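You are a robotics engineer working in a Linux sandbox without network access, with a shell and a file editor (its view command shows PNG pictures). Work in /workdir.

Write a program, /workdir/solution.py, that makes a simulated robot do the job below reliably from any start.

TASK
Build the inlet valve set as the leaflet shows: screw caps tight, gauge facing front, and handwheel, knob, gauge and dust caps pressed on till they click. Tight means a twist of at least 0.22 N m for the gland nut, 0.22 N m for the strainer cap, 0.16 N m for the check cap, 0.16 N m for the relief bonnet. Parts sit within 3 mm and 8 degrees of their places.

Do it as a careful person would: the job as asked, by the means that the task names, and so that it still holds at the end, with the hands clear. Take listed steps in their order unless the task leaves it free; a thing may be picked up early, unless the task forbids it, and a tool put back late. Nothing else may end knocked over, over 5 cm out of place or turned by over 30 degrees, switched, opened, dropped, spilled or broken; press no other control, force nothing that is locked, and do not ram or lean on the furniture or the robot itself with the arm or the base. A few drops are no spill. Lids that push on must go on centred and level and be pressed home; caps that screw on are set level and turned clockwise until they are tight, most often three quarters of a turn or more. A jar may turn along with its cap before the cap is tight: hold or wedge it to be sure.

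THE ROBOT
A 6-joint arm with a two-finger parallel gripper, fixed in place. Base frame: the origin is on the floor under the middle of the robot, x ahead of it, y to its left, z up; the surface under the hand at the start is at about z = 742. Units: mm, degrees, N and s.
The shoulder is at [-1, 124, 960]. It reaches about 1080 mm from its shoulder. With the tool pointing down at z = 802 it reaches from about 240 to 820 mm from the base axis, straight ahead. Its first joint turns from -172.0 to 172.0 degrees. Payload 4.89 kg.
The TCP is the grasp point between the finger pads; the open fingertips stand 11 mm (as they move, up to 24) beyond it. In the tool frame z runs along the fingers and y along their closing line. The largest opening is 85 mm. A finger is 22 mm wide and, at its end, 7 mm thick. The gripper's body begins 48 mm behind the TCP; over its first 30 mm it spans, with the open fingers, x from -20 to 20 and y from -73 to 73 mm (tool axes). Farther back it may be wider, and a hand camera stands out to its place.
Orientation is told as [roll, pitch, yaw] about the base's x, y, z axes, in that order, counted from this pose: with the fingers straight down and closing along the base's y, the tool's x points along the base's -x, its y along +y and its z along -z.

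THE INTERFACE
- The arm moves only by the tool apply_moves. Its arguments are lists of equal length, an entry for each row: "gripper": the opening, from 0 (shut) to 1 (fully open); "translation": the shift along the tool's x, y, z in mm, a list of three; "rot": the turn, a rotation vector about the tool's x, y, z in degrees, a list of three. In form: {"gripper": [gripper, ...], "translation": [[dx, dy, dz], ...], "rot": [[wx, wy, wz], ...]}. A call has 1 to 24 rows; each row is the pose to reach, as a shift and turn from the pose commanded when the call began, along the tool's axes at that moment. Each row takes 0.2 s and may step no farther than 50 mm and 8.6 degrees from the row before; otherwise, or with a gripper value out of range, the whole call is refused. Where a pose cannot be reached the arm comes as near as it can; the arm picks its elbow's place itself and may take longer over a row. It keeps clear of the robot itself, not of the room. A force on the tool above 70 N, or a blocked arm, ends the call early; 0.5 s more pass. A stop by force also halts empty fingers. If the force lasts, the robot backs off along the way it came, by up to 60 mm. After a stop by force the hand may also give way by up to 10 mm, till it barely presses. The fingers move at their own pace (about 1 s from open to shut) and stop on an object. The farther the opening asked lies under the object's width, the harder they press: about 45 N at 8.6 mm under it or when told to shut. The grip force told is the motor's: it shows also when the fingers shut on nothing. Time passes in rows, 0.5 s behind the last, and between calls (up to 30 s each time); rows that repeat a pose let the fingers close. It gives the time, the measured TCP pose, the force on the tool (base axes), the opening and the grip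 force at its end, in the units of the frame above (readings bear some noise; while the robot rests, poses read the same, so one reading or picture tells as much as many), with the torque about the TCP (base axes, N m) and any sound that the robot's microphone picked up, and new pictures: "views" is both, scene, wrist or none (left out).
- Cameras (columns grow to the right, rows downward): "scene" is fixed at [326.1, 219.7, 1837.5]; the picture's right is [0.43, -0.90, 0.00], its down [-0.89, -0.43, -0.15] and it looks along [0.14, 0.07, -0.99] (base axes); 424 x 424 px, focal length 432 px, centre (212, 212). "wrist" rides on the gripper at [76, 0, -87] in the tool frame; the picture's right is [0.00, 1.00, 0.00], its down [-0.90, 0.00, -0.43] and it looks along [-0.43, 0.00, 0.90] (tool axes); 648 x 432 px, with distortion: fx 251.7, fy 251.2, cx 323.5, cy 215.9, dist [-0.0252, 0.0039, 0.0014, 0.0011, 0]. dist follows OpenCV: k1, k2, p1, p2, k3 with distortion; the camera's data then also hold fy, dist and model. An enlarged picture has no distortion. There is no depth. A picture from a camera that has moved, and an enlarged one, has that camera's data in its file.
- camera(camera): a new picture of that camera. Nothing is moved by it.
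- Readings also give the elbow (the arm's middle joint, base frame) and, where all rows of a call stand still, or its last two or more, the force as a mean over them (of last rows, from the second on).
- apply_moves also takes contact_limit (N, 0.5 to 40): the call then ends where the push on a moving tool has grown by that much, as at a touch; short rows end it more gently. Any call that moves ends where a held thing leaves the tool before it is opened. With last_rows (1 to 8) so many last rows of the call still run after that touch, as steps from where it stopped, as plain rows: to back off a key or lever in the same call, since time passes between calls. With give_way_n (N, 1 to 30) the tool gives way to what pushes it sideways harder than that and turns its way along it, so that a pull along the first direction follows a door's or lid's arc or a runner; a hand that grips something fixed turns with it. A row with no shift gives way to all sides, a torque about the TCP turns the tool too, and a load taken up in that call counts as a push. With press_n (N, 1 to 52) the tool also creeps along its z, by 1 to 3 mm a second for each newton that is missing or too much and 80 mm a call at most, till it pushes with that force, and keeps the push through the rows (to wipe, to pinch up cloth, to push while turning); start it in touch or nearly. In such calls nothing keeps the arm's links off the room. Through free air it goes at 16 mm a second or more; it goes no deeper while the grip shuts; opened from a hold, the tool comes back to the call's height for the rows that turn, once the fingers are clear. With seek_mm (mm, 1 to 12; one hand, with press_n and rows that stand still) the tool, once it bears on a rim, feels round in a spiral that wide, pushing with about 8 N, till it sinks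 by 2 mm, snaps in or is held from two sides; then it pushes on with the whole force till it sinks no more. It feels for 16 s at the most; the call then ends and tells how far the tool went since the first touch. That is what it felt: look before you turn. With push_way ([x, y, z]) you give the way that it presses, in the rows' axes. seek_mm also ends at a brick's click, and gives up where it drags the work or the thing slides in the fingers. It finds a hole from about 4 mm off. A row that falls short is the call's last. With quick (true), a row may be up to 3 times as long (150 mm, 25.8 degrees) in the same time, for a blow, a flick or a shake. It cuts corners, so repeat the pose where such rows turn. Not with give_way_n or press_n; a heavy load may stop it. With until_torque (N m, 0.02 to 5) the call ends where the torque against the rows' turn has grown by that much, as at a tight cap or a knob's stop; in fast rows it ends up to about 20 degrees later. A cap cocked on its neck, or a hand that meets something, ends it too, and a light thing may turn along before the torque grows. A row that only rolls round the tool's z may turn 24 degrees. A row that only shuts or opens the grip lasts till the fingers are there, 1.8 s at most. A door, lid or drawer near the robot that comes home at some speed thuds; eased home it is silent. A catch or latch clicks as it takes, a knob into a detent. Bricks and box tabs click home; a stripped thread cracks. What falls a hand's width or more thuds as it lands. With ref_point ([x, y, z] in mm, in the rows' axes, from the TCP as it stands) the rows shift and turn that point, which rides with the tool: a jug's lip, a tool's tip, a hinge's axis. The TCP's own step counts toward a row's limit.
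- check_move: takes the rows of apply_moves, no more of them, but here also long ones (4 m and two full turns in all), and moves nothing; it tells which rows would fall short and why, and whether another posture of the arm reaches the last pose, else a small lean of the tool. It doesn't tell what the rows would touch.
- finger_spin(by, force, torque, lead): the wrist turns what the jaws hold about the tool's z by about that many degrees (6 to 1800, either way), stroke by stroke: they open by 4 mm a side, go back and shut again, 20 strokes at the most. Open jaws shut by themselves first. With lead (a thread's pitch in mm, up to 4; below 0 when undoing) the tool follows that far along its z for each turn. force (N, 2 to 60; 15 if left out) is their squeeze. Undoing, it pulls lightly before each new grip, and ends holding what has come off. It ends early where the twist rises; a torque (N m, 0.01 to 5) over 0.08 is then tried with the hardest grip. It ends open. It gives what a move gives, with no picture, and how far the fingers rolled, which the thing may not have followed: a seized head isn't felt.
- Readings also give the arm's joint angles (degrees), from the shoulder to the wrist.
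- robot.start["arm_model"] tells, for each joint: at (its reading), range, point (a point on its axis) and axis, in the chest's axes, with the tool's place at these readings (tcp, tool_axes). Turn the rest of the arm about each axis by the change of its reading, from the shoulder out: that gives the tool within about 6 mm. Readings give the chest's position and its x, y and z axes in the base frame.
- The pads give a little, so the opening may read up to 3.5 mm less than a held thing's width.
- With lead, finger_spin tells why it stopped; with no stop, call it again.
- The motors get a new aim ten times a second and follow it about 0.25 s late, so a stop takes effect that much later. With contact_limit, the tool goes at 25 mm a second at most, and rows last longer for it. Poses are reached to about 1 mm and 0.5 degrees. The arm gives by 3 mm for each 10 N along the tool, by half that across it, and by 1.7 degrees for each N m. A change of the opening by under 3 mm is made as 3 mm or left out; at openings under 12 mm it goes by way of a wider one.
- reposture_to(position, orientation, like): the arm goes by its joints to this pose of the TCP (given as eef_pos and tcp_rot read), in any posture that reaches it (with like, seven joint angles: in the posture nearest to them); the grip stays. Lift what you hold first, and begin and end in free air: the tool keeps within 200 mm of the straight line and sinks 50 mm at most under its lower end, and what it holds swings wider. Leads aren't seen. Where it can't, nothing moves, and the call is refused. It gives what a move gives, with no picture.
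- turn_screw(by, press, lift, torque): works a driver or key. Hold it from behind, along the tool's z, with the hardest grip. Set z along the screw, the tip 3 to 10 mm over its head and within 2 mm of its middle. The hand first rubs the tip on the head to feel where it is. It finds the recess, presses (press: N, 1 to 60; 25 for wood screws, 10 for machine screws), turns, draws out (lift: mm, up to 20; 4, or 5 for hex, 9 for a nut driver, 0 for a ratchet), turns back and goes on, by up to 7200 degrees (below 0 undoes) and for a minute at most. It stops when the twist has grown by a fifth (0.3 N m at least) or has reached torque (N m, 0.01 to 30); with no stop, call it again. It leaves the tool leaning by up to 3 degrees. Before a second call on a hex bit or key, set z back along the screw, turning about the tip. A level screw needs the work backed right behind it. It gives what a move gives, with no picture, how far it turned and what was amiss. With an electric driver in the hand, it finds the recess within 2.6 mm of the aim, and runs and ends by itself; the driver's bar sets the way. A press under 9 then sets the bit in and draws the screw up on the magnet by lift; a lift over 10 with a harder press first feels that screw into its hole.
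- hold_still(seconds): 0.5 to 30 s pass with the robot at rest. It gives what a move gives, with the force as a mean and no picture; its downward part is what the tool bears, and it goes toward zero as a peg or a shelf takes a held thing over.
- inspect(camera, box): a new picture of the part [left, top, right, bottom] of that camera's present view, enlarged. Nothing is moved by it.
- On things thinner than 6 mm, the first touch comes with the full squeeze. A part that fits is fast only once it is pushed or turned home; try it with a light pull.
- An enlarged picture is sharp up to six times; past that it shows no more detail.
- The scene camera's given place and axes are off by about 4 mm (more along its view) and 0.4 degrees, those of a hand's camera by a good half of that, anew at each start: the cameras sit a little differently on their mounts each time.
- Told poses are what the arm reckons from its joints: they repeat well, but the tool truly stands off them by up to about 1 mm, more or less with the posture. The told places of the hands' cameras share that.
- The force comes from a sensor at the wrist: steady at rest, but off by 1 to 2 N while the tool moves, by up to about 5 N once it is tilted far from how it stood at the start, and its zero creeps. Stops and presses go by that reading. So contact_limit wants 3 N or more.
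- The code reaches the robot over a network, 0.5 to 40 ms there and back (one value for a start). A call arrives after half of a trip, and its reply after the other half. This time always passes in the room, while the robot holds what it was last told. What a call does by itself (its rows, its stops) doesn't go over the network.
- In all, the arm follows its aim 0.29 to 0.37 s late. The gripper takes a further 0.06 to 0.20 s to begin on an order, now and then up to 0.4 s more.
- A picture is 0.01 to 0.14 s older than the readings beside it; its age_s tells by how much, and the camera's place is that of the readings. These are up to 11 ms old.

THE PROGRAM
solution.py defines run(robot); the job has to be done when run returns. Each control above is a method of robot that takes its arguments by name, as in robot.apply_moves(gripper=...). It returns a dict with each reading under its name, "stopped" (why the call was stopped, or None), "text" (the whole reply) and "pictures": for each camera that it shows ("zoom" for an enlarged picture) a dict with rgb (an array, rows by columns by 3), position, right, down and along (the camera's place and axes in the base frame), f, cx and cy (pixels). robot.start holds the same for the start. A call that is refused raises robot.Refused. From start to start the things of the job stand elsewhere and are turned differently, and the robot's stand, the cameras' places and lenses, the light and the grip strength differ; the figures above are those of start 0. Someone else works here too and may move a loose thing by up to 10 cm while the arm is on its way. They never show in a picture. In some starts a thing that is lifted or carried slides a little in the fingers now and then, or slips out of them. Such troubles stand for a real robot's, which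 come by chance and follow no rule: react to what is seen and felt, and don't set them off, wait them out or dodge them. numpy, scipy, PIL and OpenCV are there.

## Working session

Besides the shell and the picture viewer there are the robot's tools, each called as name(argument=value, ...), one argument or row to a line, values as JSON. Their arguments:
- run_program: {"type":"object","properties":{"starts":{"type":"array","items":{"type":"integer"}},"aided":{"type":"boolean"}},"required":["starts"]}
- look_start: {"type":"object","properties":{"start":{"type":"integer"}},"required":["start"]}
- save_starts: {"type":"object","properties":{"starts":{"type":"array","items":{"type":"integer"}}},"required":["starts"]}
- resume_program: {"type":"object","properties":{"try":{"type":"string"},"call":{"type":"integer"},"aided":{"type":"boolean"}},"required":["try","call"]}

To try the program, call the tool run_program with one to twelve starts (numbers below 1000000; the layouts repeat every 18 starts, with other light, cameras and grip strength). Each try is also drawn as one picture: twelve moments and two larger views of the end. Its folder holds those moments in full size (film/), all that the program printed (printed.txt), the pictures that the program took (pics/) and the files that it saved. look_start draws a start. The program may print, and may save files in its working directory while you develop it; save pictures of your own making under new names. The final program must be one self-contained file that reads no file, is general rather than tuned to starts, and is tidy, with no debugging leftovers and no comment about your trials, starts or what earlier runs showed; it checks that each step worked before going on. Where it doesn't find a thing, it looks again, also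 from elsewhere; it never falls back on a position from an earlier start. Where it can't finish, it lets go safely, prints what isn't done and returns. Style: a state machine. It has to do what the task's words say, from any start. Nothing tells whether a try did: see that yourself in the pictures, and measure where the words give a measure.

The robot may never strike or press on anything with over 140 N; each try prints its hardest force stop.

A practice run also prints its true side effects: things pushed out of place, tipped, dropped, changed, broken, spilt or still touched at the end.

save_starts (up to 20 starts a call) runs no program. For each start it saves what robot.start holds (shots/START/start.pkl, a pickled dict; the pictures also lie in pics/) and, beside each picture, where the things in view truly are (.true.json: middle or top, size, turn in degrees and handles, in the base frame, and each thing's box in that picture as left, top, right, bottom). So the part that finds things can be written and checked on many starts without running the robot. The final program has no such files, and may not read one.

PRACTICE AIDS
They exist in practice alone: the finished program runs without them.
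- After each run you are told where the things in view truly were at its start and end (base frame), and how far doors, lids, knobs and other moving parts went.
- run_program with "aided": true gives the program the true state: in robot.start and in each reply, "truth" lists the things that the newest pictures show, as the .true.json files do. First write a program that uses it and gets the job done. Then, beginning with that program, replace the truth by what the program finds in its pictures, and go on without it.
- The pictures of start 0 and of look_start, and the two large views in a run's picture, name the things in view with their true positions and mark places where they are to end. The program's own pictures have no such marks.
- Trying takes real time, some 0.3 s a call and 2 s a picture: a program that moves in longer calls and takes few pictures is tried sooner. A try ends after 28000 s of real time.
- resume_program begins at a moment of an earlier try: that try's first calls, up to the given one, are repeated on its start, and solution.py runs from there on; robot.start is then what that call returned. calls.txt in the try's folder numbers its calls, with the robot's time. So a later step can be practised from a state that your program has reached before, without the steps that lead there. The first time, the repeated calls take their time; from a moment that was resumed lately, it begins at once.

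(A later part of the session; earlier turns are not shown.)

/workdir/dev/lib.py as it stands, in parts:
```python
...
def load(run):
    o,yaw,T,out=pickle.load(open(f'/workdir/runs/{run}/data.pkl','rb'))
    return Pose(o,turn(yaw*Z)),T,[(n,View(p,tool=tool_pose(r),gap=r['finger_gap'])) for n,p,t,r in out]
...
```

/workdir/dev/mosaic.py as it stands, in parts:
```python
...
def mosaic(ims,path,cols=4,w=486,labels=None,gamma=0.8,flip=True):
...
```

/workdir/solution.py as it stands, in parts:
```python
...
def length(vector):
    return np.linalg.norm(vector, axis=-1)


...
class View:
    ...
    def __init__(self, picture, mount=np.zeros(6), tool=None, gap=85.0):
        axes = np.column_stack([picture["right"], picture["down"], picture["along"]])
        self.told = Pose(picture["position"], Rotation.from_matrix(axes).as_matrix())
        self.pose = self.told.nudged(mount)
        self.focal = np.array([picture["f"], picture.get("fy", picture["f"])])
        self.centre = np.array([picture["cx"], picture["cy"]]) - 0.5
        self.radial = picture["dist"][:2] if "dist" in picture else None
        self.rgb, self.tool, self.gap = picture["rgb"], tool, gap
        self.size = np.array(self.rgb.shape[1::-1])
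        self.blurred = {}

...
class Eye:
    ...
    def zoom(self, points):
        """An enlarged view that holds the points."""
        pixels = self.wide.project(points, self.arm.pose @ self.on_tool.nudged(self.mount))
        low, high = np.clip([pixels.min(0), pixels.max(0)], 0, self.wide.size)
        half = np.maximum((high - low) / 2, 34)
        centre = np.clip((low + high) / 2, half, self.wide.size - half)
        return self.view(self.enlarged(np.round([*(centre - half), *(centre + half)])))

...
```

View /tmp/v/x.png

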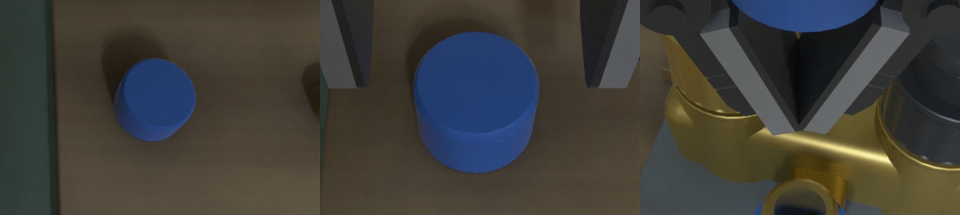

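run_program(
  starts=[1812,1813,1814,1815,1816,1817],
)

```text
start 1812: the program ran to its end; ended at 1431 s after 685 calls; force stops 0; side effects: none; picture: runs/029_start1812/film.png
truly, at the start (base frame, mm): seat bush middle [130.0, 616.0, 769.0], turned -4.0 degrees; tap spindle middle [234.0, 406.0, 775.0], turned -124.0 degrees; strainer basket middle [451.0, 637.0, 778.0], turned -49.0 degrees; fibre seal middle [328.0, 448.0, 773.0], turned -33.0 degrees; fibre seal middle [497.0, 340.0, 773.0], turned -33.0 degrees; check poppet middle [37.0, 502.0, 757.0], turned 143.0 degrees; check spring middle [391.0, 448.0, 775.0], turned 92.0 degrees; relief piston middle [625.0, 118.0, 757.0], turned 150.0 degrees; relief spring middle [734.0, 267.0, 778.0], turned -100.0 degrees; spring collar middle [666.0, 409.0, 774.0], turned -33.0 degrees; gland nut middle [173.0, 496.0, 776.0], turned -142.0 degrees; tap handwheel middle [203.0, 706.0, 768.0], turned -33.0 degrees; strainer cap middle [262.0, 669.0, 780.0], turned -33.0 degrees; check cap middle [413.0, 394.0, 781.0], turned -33.0 degrees; relief bonnet middle [484.0, 209.0, 767.0], turned -117.0 degrees; test knob middle [703.0, 207.0, 769.0], turned -33.0 degrees
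truly, at the end (base frame, mm): fibre seal middle [608.0, 452.0, 830.0], turned -33.0 degrees; gland nut middle [386.0, 596.0, 827.0], turned -157.0 degrees; tap handwheel middle [387.0, 596.0, 868.0], turned -33.0 degrees; strainer cap middle [442.0, 560.0, 832.0], turned -36.0 degrees; check cap middle [497.0, 525.0, 833.0], turned -28.0 degrees; relief bonnet middle [553.0, 489.0, 845.0], turned -97.0 degrees; test knob middle [553.0, 489.0, 876.0], turned -63.0 degrees; pressure gauge middle [608.0, 453.0, 857.0], turned -33.0 degrees; dust cap middle [389.0, 539.0, 813.0], turned -18.0 degrees; dust cap middle [556.0, 432.0, 813.0], turned 1.0 degrees; valve body middle [491.0, 514.0, 794.0], turned -33.0 degrees; valve kit board middle [464.0, 474.0, 764.0], turned -33.0 degrees; valve set leaflet middle [681.0, 710.0, 882.0], turned -38.0 degrees
The valve set is built.

start 1813: the program ran to its end; ended at 1456 s after 650 calls; force stops 0; side effects: none; picture: runs/029_start1813/film.png
truly, at the start (base frame, mm): seat bush middle [342.0, 337.0, 758.0], turned 75.0 degrees; tap spindle middle [224.0, 501.0, 747.0], turned 20.0 degrees; strainer basket middle [631.0, 390.0, 767.0], turned 87.0 degrees; fibre seal middle [448.0, 245.0, 762.0], turned -59.0 degrees; fibre seal middle [550.0, 73.0, 762.0], turned -59.0 degrees; check poppet middle [341.0, 238.0, 755.0], turned 53.0 degrees; check spring middle [549.0, 219.0, 764.0], turned 30.0 degrees; relief piston middle [470.0, -17.0, 746.0], turned -66.0 degrees; relief spring middle [552.0, -106.0, 746.0], turned 122.0 degrees; spring collar middle [733.0, 60.0, 763.0], turned -59.0 degrees; gland nut middle [268.0, 374.0, 759.0], turned 84.0 degrees; tap handwheel middle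 [451.0, 532.0, 757.0], turned -59.0 degrees; strainer cap middle [487.0, 472.0, 769.0], turned -59.0 degrees; check cap middle [485.0, 168.0, 770.0], turned 86.0 degrees; relief bonnet middle [711.0, -9.0, 768.0], turned -145.0 degrees; test knob middle [676.0, -138.0, 758.0], turned -59.0 degrees
truly, at the end (base frame, mm): fibre seal middle [700.0, 125.0, 819.0], turned -59.0 degrees; gland nut middle [565.0, 351.0, 816.0], turned 72.0 degrees; tap handwheel middle [564.0, 352.0, 857.0], turned -59.0 degrees; strainer cap middle [599.0, 295.0, 821.0], turned -61.0 degrees; check cap middle [633.0, 238.0, 822.0], turned 86.0 degrees; relief bonnet middle [667.0, 182.0, 834.0], turned -133.0 degrees; test knob middle [667.0, 182.0, 865.0], turned -59.0 degrees; pressure gauge middle [701.0, 125.0, 846.0], turned -59.0 degrees; dust cap middle [542.0, 299.0, 802.0], turned -104.0 degrees; dust cap middle [644.0, 130.0, 802.0], turned -117.0 degrees; valve body middle [622.0, 232.0, 783.0], turned -59.0 degrees; valve kit board middle [581.0, 207.0, 753.0], turned -59.0 degrees; valve set leaflet middle [806.0, 435.0, 871.0], turned -59.0 degrees
The valve set is built.

start 1814: the program ran to its end; ended at 1363 s after 626 calls; force stops 0; side effects: none; picture: runs/029_start1814/film.png
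truly, at the start (base frame, mm): tap spindle middle [482.0, 481.0, 777.0], turned -84.0 degrees; strainer basket middle [637.0, 311.0, 768.0], turned -36.0 degrees; fibre seal middle [535.0, 341.0, 763.0], turned -49.0 degrees; fibre seal middle [666.0, 190.0, 763.0], turned -49.0 degrees; check poppet middle [445.0, 457.0, 768.0], turned 99.0 degrees; check spring middle [821.0, 360.0, 765.0], turned 72.0 degrees; relief piston middle [609.0, 75.0, 747.0], turned -50.0 degrees; relief spring middle [633.0, 154.0, 768.0], turned 127.0 degrees; spring collar middle [848.0, 210.0, 764.0], turned -49.0 degrees; gland nut middle [496.0, 283.0, 765.0], turned -102.0 degrees; tap handwheel middle [486.0, 624.0, 758.0], turned -49.0 degrees; strainer cap middle [532.0, 571.0, 770.0], turned -49.0 degrees; check cap middle [600.0, 266.0, 770.0], turned -49.0 degrees; relief bonnet middle [731.0, -17.0, 763.0], turned -19.0 degrees; test knob middle [828.0, 6.0, 759.0], turned -49.0 degrees; pressure gauge middle [941.0, 105.0, 794.0], turned -49.0 degrees
truly, at the end (base frame, mm): fibre seal middle [804.0, 269.0, 820.0], turned -48.0 degrees; gland nut middle [631.0, 468.0, 817.0], turned -118.0 degrees; tap handwheel middle [631.0, 468.0, 858.0], turned -49.0 degrees; strainer cap middle [674.0, 418.0, 821.0], turned -51.0 degrees; check cap middle [717.0, 368.0, 822.0], turned -44.0 degrees; relief bonnet middle [761.0, 319.0, 835.0], turned 11.0 degrees; test knob middle [761.0, 319.0, 866.0], turned -49.0 degrees; pressure gauge middle [804.0, 269.0, 847.0], turned -49.0 degrees; dust cap middle [618.0, 413.0, 802.0], turned -34.0 degrees; dust cap middle [748.0, 264.0, 802.0], turned 91.0 degrees; valve body middle [708.0, 361.0, 784.0], turned -49.0 degrees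; valve kit board middle [672.0, 328.0, 754.0], turned -49.0 degrees; valve set leaflet middle [990.0, 429.0, 872.0], turned -54.0 degrees
The valve set is built.

start 1815: the program ran to its end; ended at 1388 s after 627 calls; force stops 0; side effects: none; picture: runs/029_start1815/film.png
truly, at the start (base frame, mm): seat bush middle [248.0, 557.0, 753.0], turned -169.0 degrees; tap spindle middle [180.0, 540.0, 771.0], turned 176.0 degrees; strainer basket middle [375.0, 509.0, 762.0], turned 21.0 degrees; fibre seal middle [365.0, 440.0, 757.0], turned -44.0 degrees; fibre seal middle [508.0, 300.0, 757.0], turned -44.0 degrees; check poppet middle [204.0, 730.0, 743.0], turned -137.0 degrees; check spring middle [394.0, 621.0, 759.0], turned -44.0 degrees; relief piston middle [416.0, 253.0, 759.0], turned -175.0 degrees; relief spring middle [650.0, 309.0, 762.0], turned -130.0 degrees; spring collar middle [688.0, 334.0, 758.0], turned -44.0 degrees; gland nut middle [336.0, 347.0, 754.0], turned -2.0 degrees; tap handwheel middle [294.0, 718.0, 752.0], turned -44.0 degrees; strainer cap middle [358.0, 655.0, 764.0], turned -162.0 degrees; check cap middle [396.0, 392.0, 764.0], turned 113.0 degrees; relief bonnet middle [529.0, 231.0, 763.0], turned 170.0 degrees; test knob middle [683.0, 129.0, 753.0], turned -44.0 degrees
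truly, at the end (base frame, mm): fibre seal middle [640.0, 389.0, 814.0], turned -44.0 degrees; gland nut middle [451.0, 574.0, 811.0], turned -5.0 degrees; tap handwheel middle [451.0, 574.0, 852.0], turned -44.0 degrees; strainer cap middle [498.0, 527.0, 815.0], turned -170.0 degrees; check cap middle [545.0, 481.0, 816.0], turned 117.0 degrees; relief bonnet middle [592.0, 435.0, 829.0], turned 51.0 degrees; test knob middle [592.0, 435.0, 860.0], turned -44.0 degrees; pressure gauge middle [640.0, 389.0, 841.0], turned -44.0 degrees; dust cap middle [442.0, 518.0, 796.0], turned -89.0 degrees; dust cap middle [584.0, 379.0, 796.0], turned -44.0 degrees; valve body middle [537.0, 473.0, 778.0], turned -44.0 degrees; valve kit board middle [503.0, 438.0, 748.0], turned -44.0 degrees; valve set leaflet middle [726.0, 652.0, 866.0], turned -38.0 degrees
The valve set is built.

start 1816: the program ran to its end; ended at 1352 s after 627 calls; force stops 0; side effects: none; picture: runs/029_start1816/film.png
truly, at the start (base frame, mm): seat bush middle [268.0, 464.0, 750.0], turned 142.0 degrees; tap spindle middle [325.0, 664.0, 780.0], turned 87.0 degrees; strainer basket middle [505.0, 691.0, 771.0], turned -18.0 degrees; fibre seal middle [419.0, 454.0, 766.0], turned -41.0 degrees; fibre seal middle [569.0, 322.0, 766.0], turned -41.0 degrees; check poppet middle [189.0, 645.0, 759.0], turned -117.0 degrees; check spring middle [462.0, 682.0, 768.0], turned -48.0 degrees; relief piston middle [466.0, 299.0, 768.0], turned 132.0 degrees; relief spring middle [726.0, 99.0, 771.0], turned -164.0 degrees; spring collar middle [747.0, 365.0, 767.0], turned -41.0 degrees; gland nut middle [226.0, 582.0, 768.0], turned 79.0 degrees; tap handwheel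 middle [334.0, 728.0, 761.0], turned -41.0 degrees; strainer cap middle [386.0, 682.0, 773.0], turned -41.0 degrees; check cap middle [504.0, 369.0, 773.0], turned -131.0 degrees; relief bonnet middle [565.0, 125.0, 760.0], turned 61.0 degrees; test knob middle [753.0, 160.0, 762.0], turned -41.0 degrees
truly, at the end (base frame, mm): fibre seal middle [696.0, 417.0, 823.0], turned -41.0 degrees; gland nut middle [498.0, 592.0, 820.0], turned 67.0 degrees; tap handwheel middle [498.0, 591.0, 861.0], turned -41.0 degrees; strainer cap middle [547.0, 548.0, 824.0], turned -45.0 degrees; check cap middle [597.0, 505.0, 825.0], turned -126.0 degrees; relief bonnet middle [647.0, 461.0, 838.0], turned 143.0 degrees; test knob middle [647.0, 461.0, 869.0], turned -41.0 degrees; pressure gauge middle [696.0, 418.0, 850.0], turned -41.0 degrees; dust cap middle [492.0, 535.0, 805.0], turned -121.0 degrees; dust cap middle [641.0, 405.0, 805.0], turned -42.0 degrees; valve body middle [589.0, 496.0, 787.0], turned -41.0 degrees; valve kit board middle [557.0, 459.0, 757.0], turned -41.0 degrees; valve set leaflet middle [810.0, 655.0, 875.0], turned -50.0 degrees
The valve set is built.

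start 1817: the program ran to its end; ended at 1422 s after 669 calls; force stops 0; side effects: none; picture: runs/029_start1817/film.png
truly, at the start (base frame, mm): seat bush middle [461.0, 232.0, 755.0], turned 45.0 degrees; tap spindle middle [396.0, 433.0, 785.0], turned 175.0 degrees; strainer basket middle [581.0, 278.0, 776.0], turned 29.0 degrees; fibre seal middle [529.0, 303.0, 771.0], turned -59.0 degrees; fibre seal middle [631.0, 131.0, 771.0], turned -59.0 degrees; check poppet middle [466.0, 311.0, 776.0], turned -155.0 degrees; check spring middle [572.0, 362.0, 773.0], turned 107.0 degrees; relief piston middle [631.0, 47.0, 785.0], turned 65.0 degrees; relief spring middle [642.0, -63.0, 764.0], turned -160.0 degrees; spring collar middle [814.0, 117.0, 772.0], turned -59.0 degrees; gland nut middle [377.0, 492.0, 774.0], turned -90.0 degrees; tap handwheel middle [529.0, 602.0, 766.0], turned -55.0 degrees; strainer cap middle [569.0, 530.0, 778.0], turned -59.0 degrees; check cap middle [574.0, 196.0, 779.0], turned -78.0 degrees; relief bonnet middle [720.0, -136.0, 774.0], turned -59.0 degrees; test knob middle [756.0, -80.0, 767.0], turned -59.0 degrees
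truly, at the end (base frame, mm): fibre seal middle [782.0, 183.0, 828.0], turned -59.0 degrees; gland nut middle [647.0, 409.0, 825.0], turned -99.0 degrees; tap handwheel middle [648.0, 409.0, 866.0], turned -59.0 degrees; strainer cap middle [681.0, 353.0, 830.0], turned -60.0 degrees; check cap middle [714.0, 296.0, 831.0], turned -70.0 degrees; relief bonnet middle [748.0, 239.0, 843.0], turned -142.0 degrees; test knob middle [748.0, 239.0, 874.0], turned -59.0 degrees; pressure gauge middle [782.0, 183.0, 855.0], turned -59.0 degrees; dust cap middle [624.0, 358.0, 810.0], turned -44.0 degrees; dust cap middle [726.0, 187.0, 810.0], turned -59.0 degrees; valve body middle [704.0, 290.0, 792.0], turned -59.0 degrees; valve kit board middle [662.0, 265.0, 762.0], turned -59.0 degrees; valve set leaflet middle [937.0, 425.0, 880.0], turned -63.0 degrees
gland nut, PICK: the fingers didn't close on the part as expected
The valve set is built.
```

```bash
cd /workdir && md5sum solution.py runs/029_start1817/solution.py && cat > /tmp/c.py <<'EOF'
from dev.lib import *
num=lambda x:int(x.split('/')[-1].split('_')[0])
fs=[]
for f in sorted(glob.glob('runs/029_start1817/pics/*zoom.png'),key=num):
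    p=json.load(open(f[:-3]+'json'))
    if length(np.array(p['position'])-[377,492,774])<290 and num(f)>300 and num(f)<460: fs.append(f)
ims=[]
for f in fs[:12]:
    im=cv2.imread(f)[::-1,::-1,::-1].copy(); cv2.putText(im,f.split('/')[-1][:4],(5,40),0,1.3,(255,255,0),3); ims.append(im[::-1,::-1]); print(num(f),json.load(open(f[:-3]+'json'))['position'])
mosaic(ims,'/tmp/v/x.png',6,260)
EOF
./py /tmp/c.py
```

```text
3b5c55f20d64a25ee8e350a47879006e  solution.py
3b5c55f20d64a25ee8e350a47879006e  runs/029_start1817/solution.py
341 [349.0, 416.6, 995.9]
343 [297.0, 501.9, 995.0]
345 [313.0, 453.5, 910.0]
392 [491.7, 372.2, 995.0]
394 [393.7, 352.8, 994.7]
396 [364.5, 387.6, 910.9]
426 [540.2, 453.6, 1000.6]
428 [489.3, 539.5, 1000.2]
430 [504.6, 491.9, 918.5]
```

View /tmp/v/x.png

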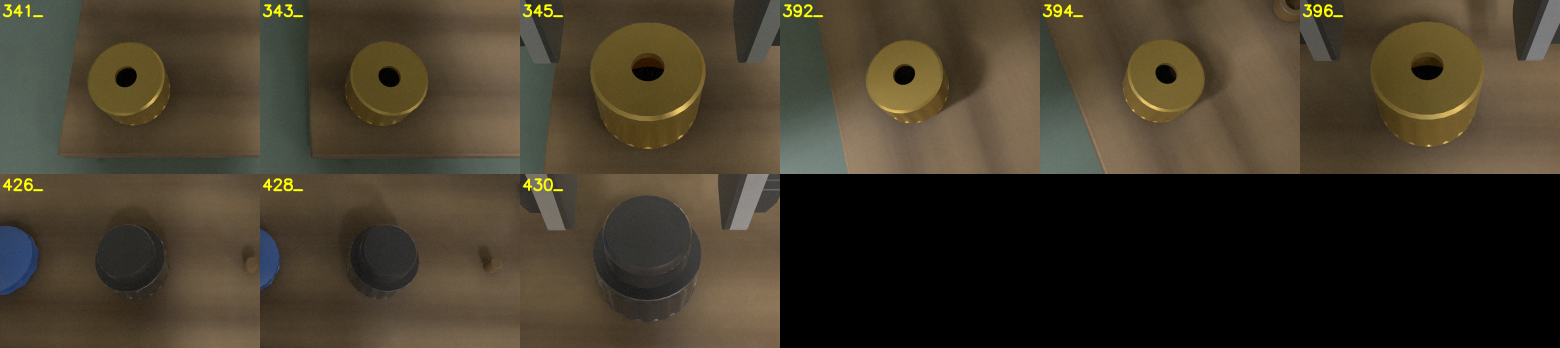

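run_program(
  starts=[1800,1801,1802,1803,1804,1805],
)

```text
start 1800: the program ran to its end; ended at 1734 s after 818 calls; force stops 0; side effects: none; picture: runs/030_start1800/film.png
truly, at the start (base frame, mm): seat bush middle [219.0, 510.0, 752.0], turned 3.0 degrees; tap spindle middle [367.0, 259.0, 752.0], turned 106.0 degrees; strainer basket middle [570.0, 296.0, 773.0], turned -130.0 degrees; fibre seal middle [449.0, 363.0, 767.0], turned -56.0 degrees; fibre seal middle [561.0, 197.0, 767.0], turned -56.0 degrees; check poppet middle [415.0, 508.0, 773.0], turned -102.0 degrees; check spring middle [637.0, 530.0, 770.0], turned -78.0 degrees; relief piston middle [615.0, -91.0, 751.0], turned 83.0 degrees; relief spring middle [529.0, 145.0, 772.0], turned -175.0 degrees; spring collar middle [744.0, 194.0, 769.0], turned -56.0 degrees; gland nut middle [379.0, 392.0, 770.0], turned -17.0 degrees; tap handwheel middle [436.0, 650.0, 763.0], turned -56.0 degrees; strainer cap middle [476.0, 592.0, 774.0], turned -56.0 degrees; check cap middle [518.0, 257.0, 775.0], turned -55.0 degrees; relief bonnet middle [571.0, -65.0, 761.0], turned 126.0 degrees; test knob middle [698.0, -6.0, 764.0], turned -56.0 degrees
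truly, at the end (base frame, mm): fibre seal middle [708.0, 258.0, 824.0], turned -56.0 degrees; gland nut middle [561.0, 476.0, 821.0], turned -35.0 degrees; tap handwheel middle [561.0, 476.0, 863.0], turned -56.0 degrees; strainer cap middle [598.0, 422.0, 826.0], turned -57.0 degrees; check cap middle [635.0, 367.0, 827.0], turned -49.0 degrees; relief bonnet middle [672.0, 312.0, 839.0], turned 48.0 degrees; test knob middle [672.0, 312.0, 870.0], turned -56.0 degrees; pressure gauge middle [709.0, 258.0, 851.0], turned -56.0 degrees; dust cap middle [541.0, 423.0, 807.0], turned -41.0 degrees; dust cap middle [652.0, 259.0, 807.0], turned -47.0 degrees; valve body middle [625.0, 360.0, 789.0], turned -56.0 degrees; valve kit board middle [584.0, 333.0, 759.0], turned -56.0 degrees; valve set leaflet middle [841.0, 466.0, 876.0], turned -53.0 degrees
seat bush, INSERT: the part slipped out of the fingers
tap spindle, INSERT: the part slipped out of the fingers
check spring, INSERT: the part slipped out of the fingers
The valve set is built.

start 1801: the program ran to its end; ended at 1346 s after 653 calls; force stops 0; side effects: none; picture: runs/030_start1801/film.png
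truly, at the start (base frame, mm): seat bush middle [492.0, 191.0, 764.0], turned -60.0 degrees; tap spindle middle [451.0, 299.0, 782.0], turned 68.0 degrees; strainer basket middle [463.0, 362.0, 773.0], turned -48.0 degrees; fibre seal middle [505.0, 282.0, 768.0], turned -53.0 degrees; fibre seal middle [624.0, 122.0, 768.0], turned -53.0 degrees; check poppet middle [458.0, 254.0, 773.0], turned -116.0 degrees; check spring middle [654.0, 473.0, 770.0], turned -77.0 degrees; relief piston middle [593.0, 158.0, 782.0], turned -129.0 degrees; relief spring middle [553.0, 124.0, 773.0], turned -80.0 degrees; spring collar middle [807.0, 127.0, 769.0], turned -53.0 degrees; gland nut middle [319.0, 465.0, 771.0], turned -95.0 degrees; tap handwheel middle [478.0, 568.0, 763.0], turned -53.0 degrees; strainer cap middle [520.0, 512.0, 775.0], turned -53.0 degrees; check cap middle [539.0, 219.0, 776.0], turned -130.0 degrees; relief bonnet middle [596.0, -139.0, 762.0], turned -70.0 degrees; test knob middle [771.0, -74.0, 764.0], turned -53.0 degrees
truly, at the end (base frame, mm): fibre seal middle [768.0, 189.0, 825.0], turned -53.0 degrees; gland nut middle [610.0, 400.0, 822.0], turned -105.0 degrees; tap handwheel middle [610.0, 400.0, 863.0], turned -53.0 degrees; strainer cap middle [650.0, 347.0, 826.0], turned -55.0 degrees; check cap middle [689.0, 294.0, 828.0], turned -131.0 degrees; relief bonnet middle [729.0, 241.0, 840.0], turned -63.0 degrees; test knob middle [729.0, 241.0, 871.0], turned -53.0 degrees; pressure gauge middle [768.0, 189.0, 852.0], turned -53.0 degrees; dust cap middle [593.0, 346.0, 807.0], turned 128.0 degrees; dust cap middle [712.0, 187.0, 807.0], turned 171.0 degrees; valve body middle [680.0, 287.0, 789.0], turned -53.0 degrees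; valve kit board middle [641.0, 259.0, 759.0], turned -53.0 degrees; valve set leaflet middle [861.0, 472.0, 877.0], turned -56.0 degrees
blue dust cap, INSERT: the part slipped out of the fingers
The valve set is built.

start 1802: the program ran to its end; ended at 1324 s after 604 calls; force stops 0; side effects: none; picture: runs/030_start1802/film.png
truly, at the start (base frame, mm): seat bush middle [341.0, 452.0, 746.0], turned -120.0 degrees; tap spindle middle [339.0, 233.0, 764.0], turned -71.0 degrees; strainer basket middle [666.0, 202.0, 767.0], turned -162.0 degrees; fibre seal middle [452.0, 159.0, 762.0], turned -77.0 degrees; fibre seal middle [496.0, -36.0, 762.0], turned -77.0 degrees; check poppet middle [506.0, 341.0, 767.0], turned 92.0 degrees; check spring middle [475.0, 283.0, 764.0], turned -16.0 degrees; relief piston middle [458.0, -108.0, 776.0], turned -52.0 degrees; relief spring middle [432.0, -163.0, 755.0], turned 33.0 degrees; spring collar middle [665.0, -106.0, 763.0], turned -77.0 degrees; gland nut middle [389.0, 131.0, 764.0], turned -46.0 degrees; tap handwheel middle [545.0, 431.0, 757.0], turned -77.0 degrees; strainer cap middle [561.0, 363.0, 769.0], turned -77.0 degrees; check cap middle [474.0, 62.0, 769.0], turned -77.0 degrees; relief bonnet middle [515.0, -94.0, 768.0], turned 163.0 degrees; test knob middle [549.0, -275.0, 758.0], turned -77.0 degrees
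truly, at the end (base frame, mm): fibre seal middle [654.0, -33.0, 819.0], turned -18.0 degrees; gland nut middle [597.0, 224.0, 816.0], turned -61.0 degrees; tap handwheel middle [598.0, 225.0, 857.0], turned -78.0 degrees; strainer cap middle [612.0, 160.0, 820.0], turned -73.0 degrees; check cap middle [626.0, 96.0, 821.0], turned -72.0 degrees; relief bonnet middle [641.0, 31.0, 834.0], turned 65.0 degrees; test knob middle [641.0, 31.0, 865.0], turned -77.0 degrees; pressure gauge middle [655.0, -33.0, 846.0], turned -77.0 degrees; dust cap middle [560.0, 182.0, 801.0], turned -143.0 degrees; dust cap middle [603.0, -11.0, 801.0], turned -80.0 degrees; valve body middle [614.0, 93.0, 783.0], turned -77.0 degrees; valve kit board middle [567.0, 82.0, 753.0], turned -77.0 degrees; valve set leaflet middle [903.0, 30.0, 871.0], turned -80.0 degrees
The valve set is built.

start 1803: the program ran to its end; ended at 1569 s after 762 calls; force stops 0; side effects: none; picture: runs/030_start1803/film.png
truly, at the start (base frame, mm): seat bush middle [315.0, 572.0, 748.0], turned -70.0 degrees; tap spindle middle [397.0, 382.0, 749.0], turned -71.0 degrees; strainer basket middle [767.0, 465.0, 769.0], turned 133.0 degrees; fibre seal middle [545.0, 395.0, 764.0], turned -54.0 degrees; fibre seal middle [663.0, 234.0, 764.0], turned -54.0 degrees; check poppet middle [499.0, 359.0, 769.0], turned 123.0 degrees; check spring middle [708.0, 559.0, 766.0], turned 99.0 degrees; relief piston middle [800.0, 177.0, 778.0], turned 61.0 degrees; relief spring middle [847.0, 136.0, 769.0], turned 95.0 degrees; spring collar middle [846.0, 237.0, 765.0], turned -54.0 degrees; gland nut middle [371.0, 478.0, 755.0], turned -70.0 degrees; tap handwheel middle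 [521.0, 681.0, 759.0], turned -54.0 degrees; strainer cap middle [562.0, 625.0, 771.0], turned -54.0 degrees; check cap middle [604.0, 314.0, 772.0], turned -54.0 degrees; relief bonnet middle [745.0, 219.0, 770.0], turned 22.0 degrees; test knob middle [807.0, 36.0, 760.0], turned -54.0 degrees
truly, at the end (base frame, mm): fibre seal middle [807.0, 299.0, 821.0], turned -54.0 degrees; gland nut middle [651.0, 513.0, 818.0], turned -84.0 degrees; tap handwheel middle [652.0, 513.0, 859.0], turned -54.0 degrees; strainer cap middle [690.0, 460.0, 823.0], turned -56.0 degrees; check cap middle [729.0, 406.0, 824.0], turned -49.0 degrees; relief bonnet middle [768.0, 353.0, 836.0], turned -147.0 degrees; test knob middle [768.0, 353.0, 867.0], turned -54.0 degrees; pressure gauge middle [807.0, 300.0, 848.0], turned -54.0 degrees; dust cap middle [634.0, 459.0, 803.0], turned -39.0 degrees; dust cap middle [751.0, 299.0, 803.0], turned -54.0 degrees; valve body middle [720.0, 399.0, 785.0], turned -54.0 degrees; valve kit board middle [681.0, 371.0, 755.0], turned -54.0 degrees; valve set leaflet middle [898.0, 600.0, 873.0], turned -52.0 degrees
check spring, INSERT: the part slipped out of the fingers
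relief bonnet, SET_DOWN: the part slipped out of the fingers
relief bonnet, SET_DOWN: the part doesn't sit in the fingers as it was taken
The valve set is built.

start 1804: the program ran to its end; ended at 1307 s after 602 calls; force stops 0; side effects: none; picture: runs/030_start1804/film.png
truly, at the start (base frame, mm): seat bush middle [361.0, 509.0, 764.0], turned -96.0 degrees; tap spindle middle [485.0, 515.0, 782.0], turned -36.0 degrees; strainer basket middle [550.0, 552.0, 773.0], turned 68.0 degrees; fibre seal middle [532.0, 389.0, 767.0], turned -53.0 degrees; fibre seal middle [651.0, 229.0, 767.0], turned -53.0 degrees; check poppet middle [531.0, 329.0, 773.0], turned -87.0 degrees; check spring middle [509.0, 473.0, 770.0], turned -169.0 degrees; relief piston middle [740.0, -46.0, 770.0], turned -166.0 degrees; relief spring middle [744.0, 197.0, 772.0], turned 161.0 degrees; spring collar middle [834.0, 234.0, 769.0], turned -53.0 degrees; gland nut middle [431.0, 370.0, 764.0], turned 18.0 degrees; tap handwheel middle [505.0, 675.0, 763.0], turned -53.0 degrees; strainer cap middle [547.0, 619.0, 774.0], turned -53.0 degrees; check cap middle [603.0, 289.0, 775.0], turned -134.0 degrees; relief bonnet middle [880.0, 61.0, 770.0], turned -53.0 degrees; test knob middle [798.0, 33.0, 764.0], turned -53.0 degrees
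truly, at the end (base frame, mm): fibre seal middle [794.0, 296.0, 824.0], turned -53.0 degrees; gland nut middle [637.0, 508.0, 822.0], turned 5.0 degrees; tap handwheel middle [637.0, 508.0, 863.0], turned -53.0 degrees; strainer cap middle [677.0, 455.0, 826.0], turned -57.0 degrees; check cap middle [716.0, 402.0, 827.0], turned -134.0 degrees; relief bonnet middle [756.0, 349.0, 839.0], turned 50.0 degrees; test knob middle [756.0, 349.0, 870.0], turned -53.0 degrees; pressure gauge middle [795.0, 296.0, 852.0], turned -54.0 degrees; dust cap middle [620.0, 454.0, 807.0], turned -38.0 degrees; dust cap middle [738.0, 295.0, 807.0], turned -54.0 degrees; valve body middle [707.0, 394.0, 789.0], turned -53.0 degrees; valve kit board middle [668.0, 366.0, 759.0], turned -53.0 degrees; valve set leaflet middle [939.0, 510.0, 877.0], turned -48.0 degrees
The valve set is built.

start 1805: the program ran to its end; ended at 1379 s after 631 calls; force stops 0; side effects: none; picture: runs/030_start1805/film.png
truly, at the start (base frame, mm): seat bush middle [420.0, 267.0, 752.0], turned 145.0 degrees; tap spindle middle [216.0, 397.0, 758.0], turned 1.0 degrees; strainer basket middle [386.0, 441.0, 761.0], turned 166.0 degrees; fibre seal middle [381.0, 384.0, 755.0], turned -38.0 degrees; fibre seal middle [539.0, 262.0, 755.0], turned -38.0 degrees; check poppet middle [415.0, 355.0, 761.0], turned 151.0 degrees; check spring middle [418.0, 413.0, 758.0], turned -42.0 degrees; relief piston middle [655.0, 92.0, 770.0], turned 126.0 degrees; relief spring middle [503.0, 236.0, 760.0], turned -64.0 degrees; spring collar middle [714.0, 316.0, 757.0], turned -38.0 degrees; gland nut middle [102.0, 492.0, 751.0], turned 143.0 degrees; tap handwheel middle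 [279.0, 653.0, 751.0], turned -38.0 degrees; strainer cap middle [335.0, 610.0, 762.0], turned -38.0 degrees; check cap middle [460.0, 323.0, 763.0], turned -38.0 degrees; relief bonnet middle [759.0, 192.0, 761.0], turned -35.0 degrees; test knob middle [725.0, 93.0, 752.0], turned -2.0 degrees
truly, at the end (base frame, mm): fibre seal middle [659.0, 365.0, 812.0], turned -38.0 degrees; gland nut middle [451.0, 527.0, 809.0], turned 162.0 degrees; tap handwheel middle [451.0, 527.0, 851.0], turned -38.0 degrees; strainer cap middle [503.0, 486.0, 814.0], turned -41.0 degrees; check cap middle [555.0, 446.0, 815.0], turned -33.0 degrees; relief bonnet middle [607.0, 405.0, 827.0], turned -132.0 degrees; test knob middle [607.0, 405.0, 858.0], turned -3.0 degrees; pressure gauge middle [660.0, 365.0, 839.0], turned -38.0 degrees; dust cap middle [449.0, 470.0, 795.0], turned -23.0 degrees; dust cap middle [605.0, 349.0, 795.0], turned -38.0 degrees; valve body middle [548.0, 436.0, 777.0], turned -38.0 degrees; valve kit board middle [518.0, 398.0, 747.0], turned -38.0 degrees; valve set leaflet middle [699.0, 680.0, 864.0], turned -39.0 degrees
The valve set is built.
```

```bash
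cd /workdir && md5sum solution.py && wc -l solution.py && ls && ls runs 2>/dev/null | tail -5; grep -n "open(\|imwrite\|pickle\|np.save\|np.load\|truth" solution.py | head
```

```text
3b5c55f20d64a25ee8e350a47879006e  solution.py
1962 solution.py
__pycache__
build
dev
pics
py
runs
shots
show
solution.py
src
start0
tr
030_start1801
030_start1802
030_start1803
030_start1804
030_start1805
```

run_program(
  starts=[1824,1825,1826,1827,1828,1829],
)

```text
start 1824: the program ran to its end; ended at 1499 s after 698 calls; force stops 0; side effects: none; picture: runs/031_start1824/film.png
truly, at the start (base frame, mm): seat bush middle [244.0, 425.0, 759.0], turned -113.0 degrees; tap spindle middle [210.0, 456.0, 777.0], turned -160.0 degrees; strainer basket middle [451.0, 609.0, 768.0], turned 10.0 degrees; fibre seal middle [279.0, 465.0, 762.0], turned -38.0 degrees; fibre seal middle [436.0, 341.0, 762.0], turned -38.0 degrees; check poppet middle [99.0, 543.0, 768.0], turned 74.0 degrees; check spring middle [491.0, 600.0, 765.0], turned -61.0 degrees; relief piston middle [429.0, 228.0, 765.0], turned 170.0 degrees; relief spring middle [380.0, 270.0, 755.0], turned -8.0 degrees; spring collar middle [611.0, 393.0, 764.0], turned -38.0 degrees; gland nut middle [77.0, 640.0, 765.0], turned 66.0 degrees; tap handwheel middle [181.0, 735.0, 758.0], turned -38.0 degrees; strainer cap middle [235.0, 691.0, 769.0], turned -38.0 degrees; check cap middle [308.0, 419.0, 770.0], turned -133.0 degrees; relief bonnet middle [691.0, 261.0, 768.0], turned -5.0 degrees; test knob middle [642.0, 176.0, 759.0], turned -118.0 degrees
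truly, at the end (base frame, mm): fibre seal middle [557.0, 442.0, 819.0], turned -38.0 degrees; gland nut middle [351.0, 606.0, 817.0], turned 62.0 degrees; tap handwheel middle [351.0, 606.0, 858.0], turned -38.0 degrees; strainer cap middle [402.0, 566.0, 821.0], turned -40.0 degrees; check cap middle [454.0, 525.0, 822.0], turned -128.0 degrees; relief bonnet middle [506.0, 484.0, 834.0], turned 143.0 degrees; test knob middle [506.0, 484.0, 866.0], turned -125.0 degrees; pressure gauge middle [558.0, 443.0, 847.0], turned -38.0 degrees; dust cap middle [348.0, 550.0, 802.0], turned -24.0 degrees; dust cap middle [503.0, 427.0, 802.0], turned -38.0 degrees; valve body middle [447.0, 515.0, 784.0], turned -38.0 degrees; valve kit board middle [417.0, 477.0, 754.0], turned -38.0 degrees; valve set leaflet middle [703.0, 663.0, 872.0], turned -42.0 degrees
check poppet, PICK: the part has moved
relief bonnet, INSERT: the part doesn't go in
The valve set is built.

start 1825: the program ran to its end; ended at 1455 s after 691 calls; force stops 0; side effects: none; picture: runs/031_start1825/film.png
truly, at the start (base frame, mm): seat bush middle [101.0, 478.0, 763.0], turned 44.0 degrees; tap spindle middle [90.0, 632.0, 781.0], turned -60.0 degrees; strainer basket middle [333.0, 409.0, 772.0], turned -131.0 degrees; fibre seal middle [260.0, 406.0, 767.0], turned -40.0 degrees; fibre seal middle [413.0, 276.0, 767.0], turned -40.0 degrees; check poppet middle [172.0, 350.0, 760.0], turned 159.0 degrees; check spring middle [224.0, 519.0, 769.0], turned 142.0 degrees; relief piston middle [420.0, 329.0, 781.0], turned 132.0 degrees; relief spring middle [467.0, 189.0, 772.0], turned -161.0 degrees; spring collar middle [590.0, 322.0, 768.0], turned -40.0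 degrees; gland nut middle [156.0, 531.0, 769.0], turned -159.0 degrees; tap handwheel middle [171.0, 679.0, 762.0], turned -40.0 degrees; strainer cap middle [231.0, 612.0, 774.0], turned -82.0 degrees; check cap middle [321.0, 345.0, 774.0], turned 125.0 degrees; relief bonnet middle [602.0, 265.0, 773.0], turned 68.0 degrees; test knob middle [599.0, 117.0, 763.0], turned -40.0 degrees
truly, at the end (base frame, mm): fibre seal middle [537.0, 373.0, 824.0], turned -10.0 degrees; gland nut middle [337.0, 545.0, 821.0], turned -171.0 degrees; tap handwheel middle [337.0, 545.0, 862.0], turned -40.0 degrees; strainer cap middle [387.0, 502.0, 825.0], turned -83.0 degrees; check cap middle [437.0, 459.0, 826.0], turned 136.0 degrees; relief bonnet middle [488.0, 416.0, 839.0], turned 83.0 degrees; test knob middle [488.0, 416.0, 870.0], turned -40.0 degrees; pressure gauge middle [538.0, 373.0, 851.0], turned -40.0 degrees; dust cap middle [332.0, 488.0, 806.0], turned 129.0 degrees; dust cap middle [483.0, 360.0, 806.0], turned 52.0 degrees; valve body middle [430.0, 450.0, 788.0], turned -41.0 degrees; valve kit board middle [398.0, 413.0, 758.0], turned -40.0 degrees; valve set leaflet middle [685.0, 609.0, 876.0], turned -39.0 degrees
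gauge seal, INSERT: the part slipped out of the fingers
check cap, INSERT: the part slipped out of the fingers
The valve set is built.

start 1826: the program ran to its end; ended at 1468 s after 708 calls; force stops 0; side effects: none; picture: runs/031_start1826/film.png
truly, at the start (base frame, mm): seat bush middle [261.0, 430.0, 757.0], turned -3.0 degrees; tap spindle middle [226.0, 664.0, 746.0], turned 176.0 degrees; strainer basket middle [622.0, 398.0, 766.0], turned -77.0 degrees; fibre seal middle [354.0, 341.0, 761.0], turned -53.0 degrees; fibre seal middle [475.0, 182.0, 761.0], turned -53.0 degrees; check poppet middle [129.0, 547.0, 754.0], turned 86.0 degrees; check spring middle [429.0, 331.0, 763.0], turned 93.0 degrees; relief piston middle [425.0, 110.0, 763.0], turned -45.0 degrees; relief spring middle [625.0, 53.0, 766.0], turned -146.0 degrees; spring collar middle [658.0, 190.0, 762.0], turned -53.0 degrees; gland nut middle [180.0, 506.0, 764.0], turned 171.0 degrees; tap handwheel middle [324.0, 627.0, 756.0], turned -53.0 degrees; strainer cap middle [376.0, 552.0, 768.0], turned 8.0 degrees; check cap middle [414.0, 262.0, 769.0], turned -53.0 degrees; relief bonnet middle [388.0, 169.0, 762.0], turned -143.0 degrees; test knob middle [624.0, -13.0, 757.0], turned -53.0 degrees
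truly, at the end (base frame, mm): fibre seal middle [618.0, 251.0, 818.0], turned -53.0 degrees; gland nut middle [458.0, 461.0, 815.0], turned 167.0 degrees; tap handwheel middle [457.0, 460.0, 856.0], turned -61.0 degrees; strainer cap middle [498.0, 408.0, 820.0], turned 1.0 degrees; check cap middle [538.0, 356.0, 821.0], turned -48.0 degrees; relief bonnet middle [578.0, 303.0, 833.0], turned 44.0 degrees; test knob middle [578.0, 303.0, 864.0], turned -52.0 degrees; pressure gauge middle [618.0, 251.0, 845.0], turned -52.0 degrees; dust cap middle [441.0, 406.0, 801.0], turned -172.0 degrees; dust cap middle [562.0, 249.0, 801.0], turned -53.0 degrees; valve body middle [528.0, 349.0, 782.0], turned -53.0 degrees; valve kit board middle [490.0, 319.0, 752.0], turned -53.0 degrees; valve set leaflet middle [807.0, 452.0, 870.0], turned -55.0 degrees
spring collar, INSERT: the part slipped out of the fingers
handwheel, INSERT: the part slipped out of the fingers
The valve set is built.

start 1827: the program ran to its end; ended at 1402 s after 678 calls; force stops 0; side effects: none; picture: runs/031_start1827/film.png
truly, at the start (base frame, mm): seat bush middle [410.0, 366.0, 764.0], turned -10.0 degrees; tap spindle middle [369.0, 401.0, 782.0], turned 128.0 degrees; strainer basket middle [759.0, 366.0, 773.0], turned 89.0 degrees; fibre seal middle [498.0, 335.0, 767.0], turned -54.0 degrees; fibre seal middle [614.0, 172.0, 767.0], turned -54.0 degrees; check poppet middle [475.0, 508.0, 773.0], turned -70.0 degrees; check spring middle [613.0, 276.0, 770.0], turned -144.0 degrees; relief piston middle [747.0, 113.0, 782.0], turned -62.0 degrees; relief spring middle [646.0, 232.0, 772.0], turned -70.0 degrees; spring collar middle [798.0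, 174.0, 769.0], turned -54.0 degrees; gland nut middle [414.0, 508.0, 770.0], turned -60.0 degrees; tap handwheel middle [458.0, 627.0, 763.0], turned -176.0 degrees; strainer cap middle [518.0, 564.0, 774.0], turned -54.0 degrees; check cap middle [556.0, 254.0, 775.0], turned -54.0 degrees; relief bonnet middle [662.0, 18.0, 773.0], turned 47.0 degrees; test knob middle [757.0, -27.0, 764.0], turned -54.0 degrees
truly, at the end (base frame, mm): fibre seal middle [759.0, 237.0, 824.0], turned -54.0 degrees; gland nut middle [606.0, 452.0, 821.0], turned -69.0 degrees; tap handwheel middle [606.0, 452.0, 863.0], turned -175.0 degrees; strainer cap middle [644.0, 398.0, 826.0], turned -55.0 degrees; check cap middle [683.0, 345.0, 827.0], turned -45.0 degrees; relief bonnet middle [721.0, 291.0, 839.0], turned -145.0 degrees; test knob middle [721.0, 291.0, 870.0], turned -54.0 degrees; pressure gauge middle [760.0, 237.0, 851.0], turned -54.0 degrees; dust cap middle [588.0, 398.0, 807.0], turned -79.0 degrees; dust cap middle [703.0, 237.0, 807.0], turned -54.0 degrees; valve body middle [673.0, 338.0, 789.0], turned -54.0 degrees; valve kit board middle [634.0, 309.0, 759.0], turned -54.0 degrees; valve set leaflet middle [964.0, 403.0, 876.0], turned -50.0 degrees
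seat bush, PICK: the part has moved
The valve set is built.

start 1828: the program ran to its end; ended at 1467 s after 713 calls; force stops 0; side effects: none; picture: runs/031_start1828/film.png
truly, at the start (base frame, mm): seat bush middle [317.0, 490.0, 758.0], turned 162.0 degrees; tap spindle middle [409.0, 346.0, 764.0], turned 45.0 degrees; strainer basket middle [462.0, 442.0, 767.0], turned 149.0 degrees; fibre seal middle [522.0, 343.0, 762.0], turned -47.0 degrees; fibre seal middle [657.0, 195.0, 762.0], turned -47.0 degrees; check poppet middle [382.0, 509.0, 767.0], turned -67.0 degrees; check spring middle [623.0, 324.0, 764.0], turned -140.0 degrees; relief piston middle [636.0, 125.0, 776.0], turned 51.0 degrees; relief spring middle [693.0, 10.0, 755.0], turned -143.0 degrees; spring collar middle [839.0, 219.0, 763.0], turned -47.0 degrees; gland nut middle [360.0, 435.0, 764.0], turned -97.0 degrees; tap handwheel middle [467.0, 625.0, 757.0], turned -47.0 degrees; strainer cap middle [514.0, 573.0, 769.0], turned -47.0 degrees; check cap middle [589.0, 269.0, 769.0], turned -47.0 degrees; relief bonnet middle [725.0, 189.0, 768.0], turned 46.0 degrees; test knob middle [821.0, 35.0, 758.0], turned 34.0 degrees
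truly, at the end (base frame, mm): fibre seal middle [754.0, 213.0, 758.0], turned -49.0 degrees; gland nut middle [615.0, 471.0, 816.0], turned -113.0 degrees; tap handwheel middle [615.0, 471.0, 857.0], turned -47.0 degrees; strainer cap middle [660.0, 423.0, 820.0], turned -49.0 degrees; check cap middle [705.0, 374.0, 821.0], turned -42.0 degrees; relief bonnet middle [749.0, 325.0, 834.0], turned -116.0 degrees; test knob middle [749.0, 325.0, 865.0], turned 64.0 degrees; pressure gauge middle [794.0, 277.0, 846.0], turned -47.0 degrees; dust cap middle [604.0, 416.0, 801.0], turned -32.0 degrees; dust cap middle [737.0, 270.0, 801.0], turned -48.0 degrees; valve body middle [696.0, 366.0, 783.0], turned -48.0 degrees; valve kit board middle [660.0, 333.0, 753.0], turned -48.0 degrees; valve set leaflet middle [894.0, 505.0, 871.0], turned -50.0 degrees
check poppet, INSERT: the part slipped out of the fingers
gauge seal, INSERT: the part slipped out of the fingers
relief bonnet, PICK: the part slipped out of the fingers
The valve set is built.

start 1829: the program ran to its end; ended at 1466 s after 696 calls; force stops 0; side effects: none; picture: runs/031_start1829/film.png
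truly, at the start (base frame, mm): seat bush middle [363.0, 256.0, 748.0], turned -43.0 degrees; tap spindle middle [96.0, 476.0, 778.0], turned 138.0 degrees; strainer basket middle [357.0, 444.0, 769.0], turned 9.0 degrees; fibre seal middle [353.0, 366.0, 763.0], turned -36.0 degrees; fibre seal middle [516.0, 249.0, 763.0], turned -36.0 degrees; check poppet middle [270.0, 550.0, 769.0], turned -140.0 degrees; check spring middle [511.0, 517.0, 766.0], turned 153.0 degrees; relief piston middle [775.0, 20.0, 748.0], turned -122.0 degrees; relief spring middle [472.0, 254.0, 768.0], turned -85.0 degrees; spring collar middle [689.0, 309.0, 765.0], turned -36.0 degrees; gland nut middle [157.0, 448.0, 766.0], turned -124.0 degrees; tap handwheel middle [242.0, 630.0, 759.0], turned -36.0 degrees; strainer cap middle [299.0, 589.0, 770.0], turned -36.0 degrees; check cap middle [435.0, 307.0, 771.0], turned -36.0 degrees; relief bonnet middle [735.0, 261.0, 769.0], turned -59.0 degrees; test knob middle [717.0, 119.0, 760.0], turned -72.0 degrees
truly, at the end (base frame, mm): fibre seal middle [633.0, 355.0, 820.0], turned -36.0 degrees; gland nut middle [419.0, 510.0, 818.0], turned -136.0 degrees; tap handwheel middle [418.0, 511.0, 859.0], turned -35.0 degrees; strainer cap middle [472.0, 472.0, 822.0], turned -8.0 degrees; check cap middle [526.0, 433.0, 823.0], turned -31.0 degrees; relief bonnet middle [579.0, 394.0, 835.0], turned 93.0 degrees; test knob middle [579.0, 394.0, 867.0], turned -66.0 degrees; pressure gauge middle [633.0, 356.0, 848.0], turned -36.0 degrees; dust cap middle [419.0, 454.0, 803.0], turned -5.0 degrees; dust cap middle [579.0, 338.0, 803.0], turned 83.0 degrees; valve body middle [519.0, 423.0, 785.0], turned -36.0 degrees; valve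 kit board middle [490.0, 384.0, 755.0], turned -36.0 degrees; valve set leaflet middle [717.0, 633.0, 873.0], turned -37.0 degrees
strainer cap, PICK: the part has moved
The valve set is built.
```

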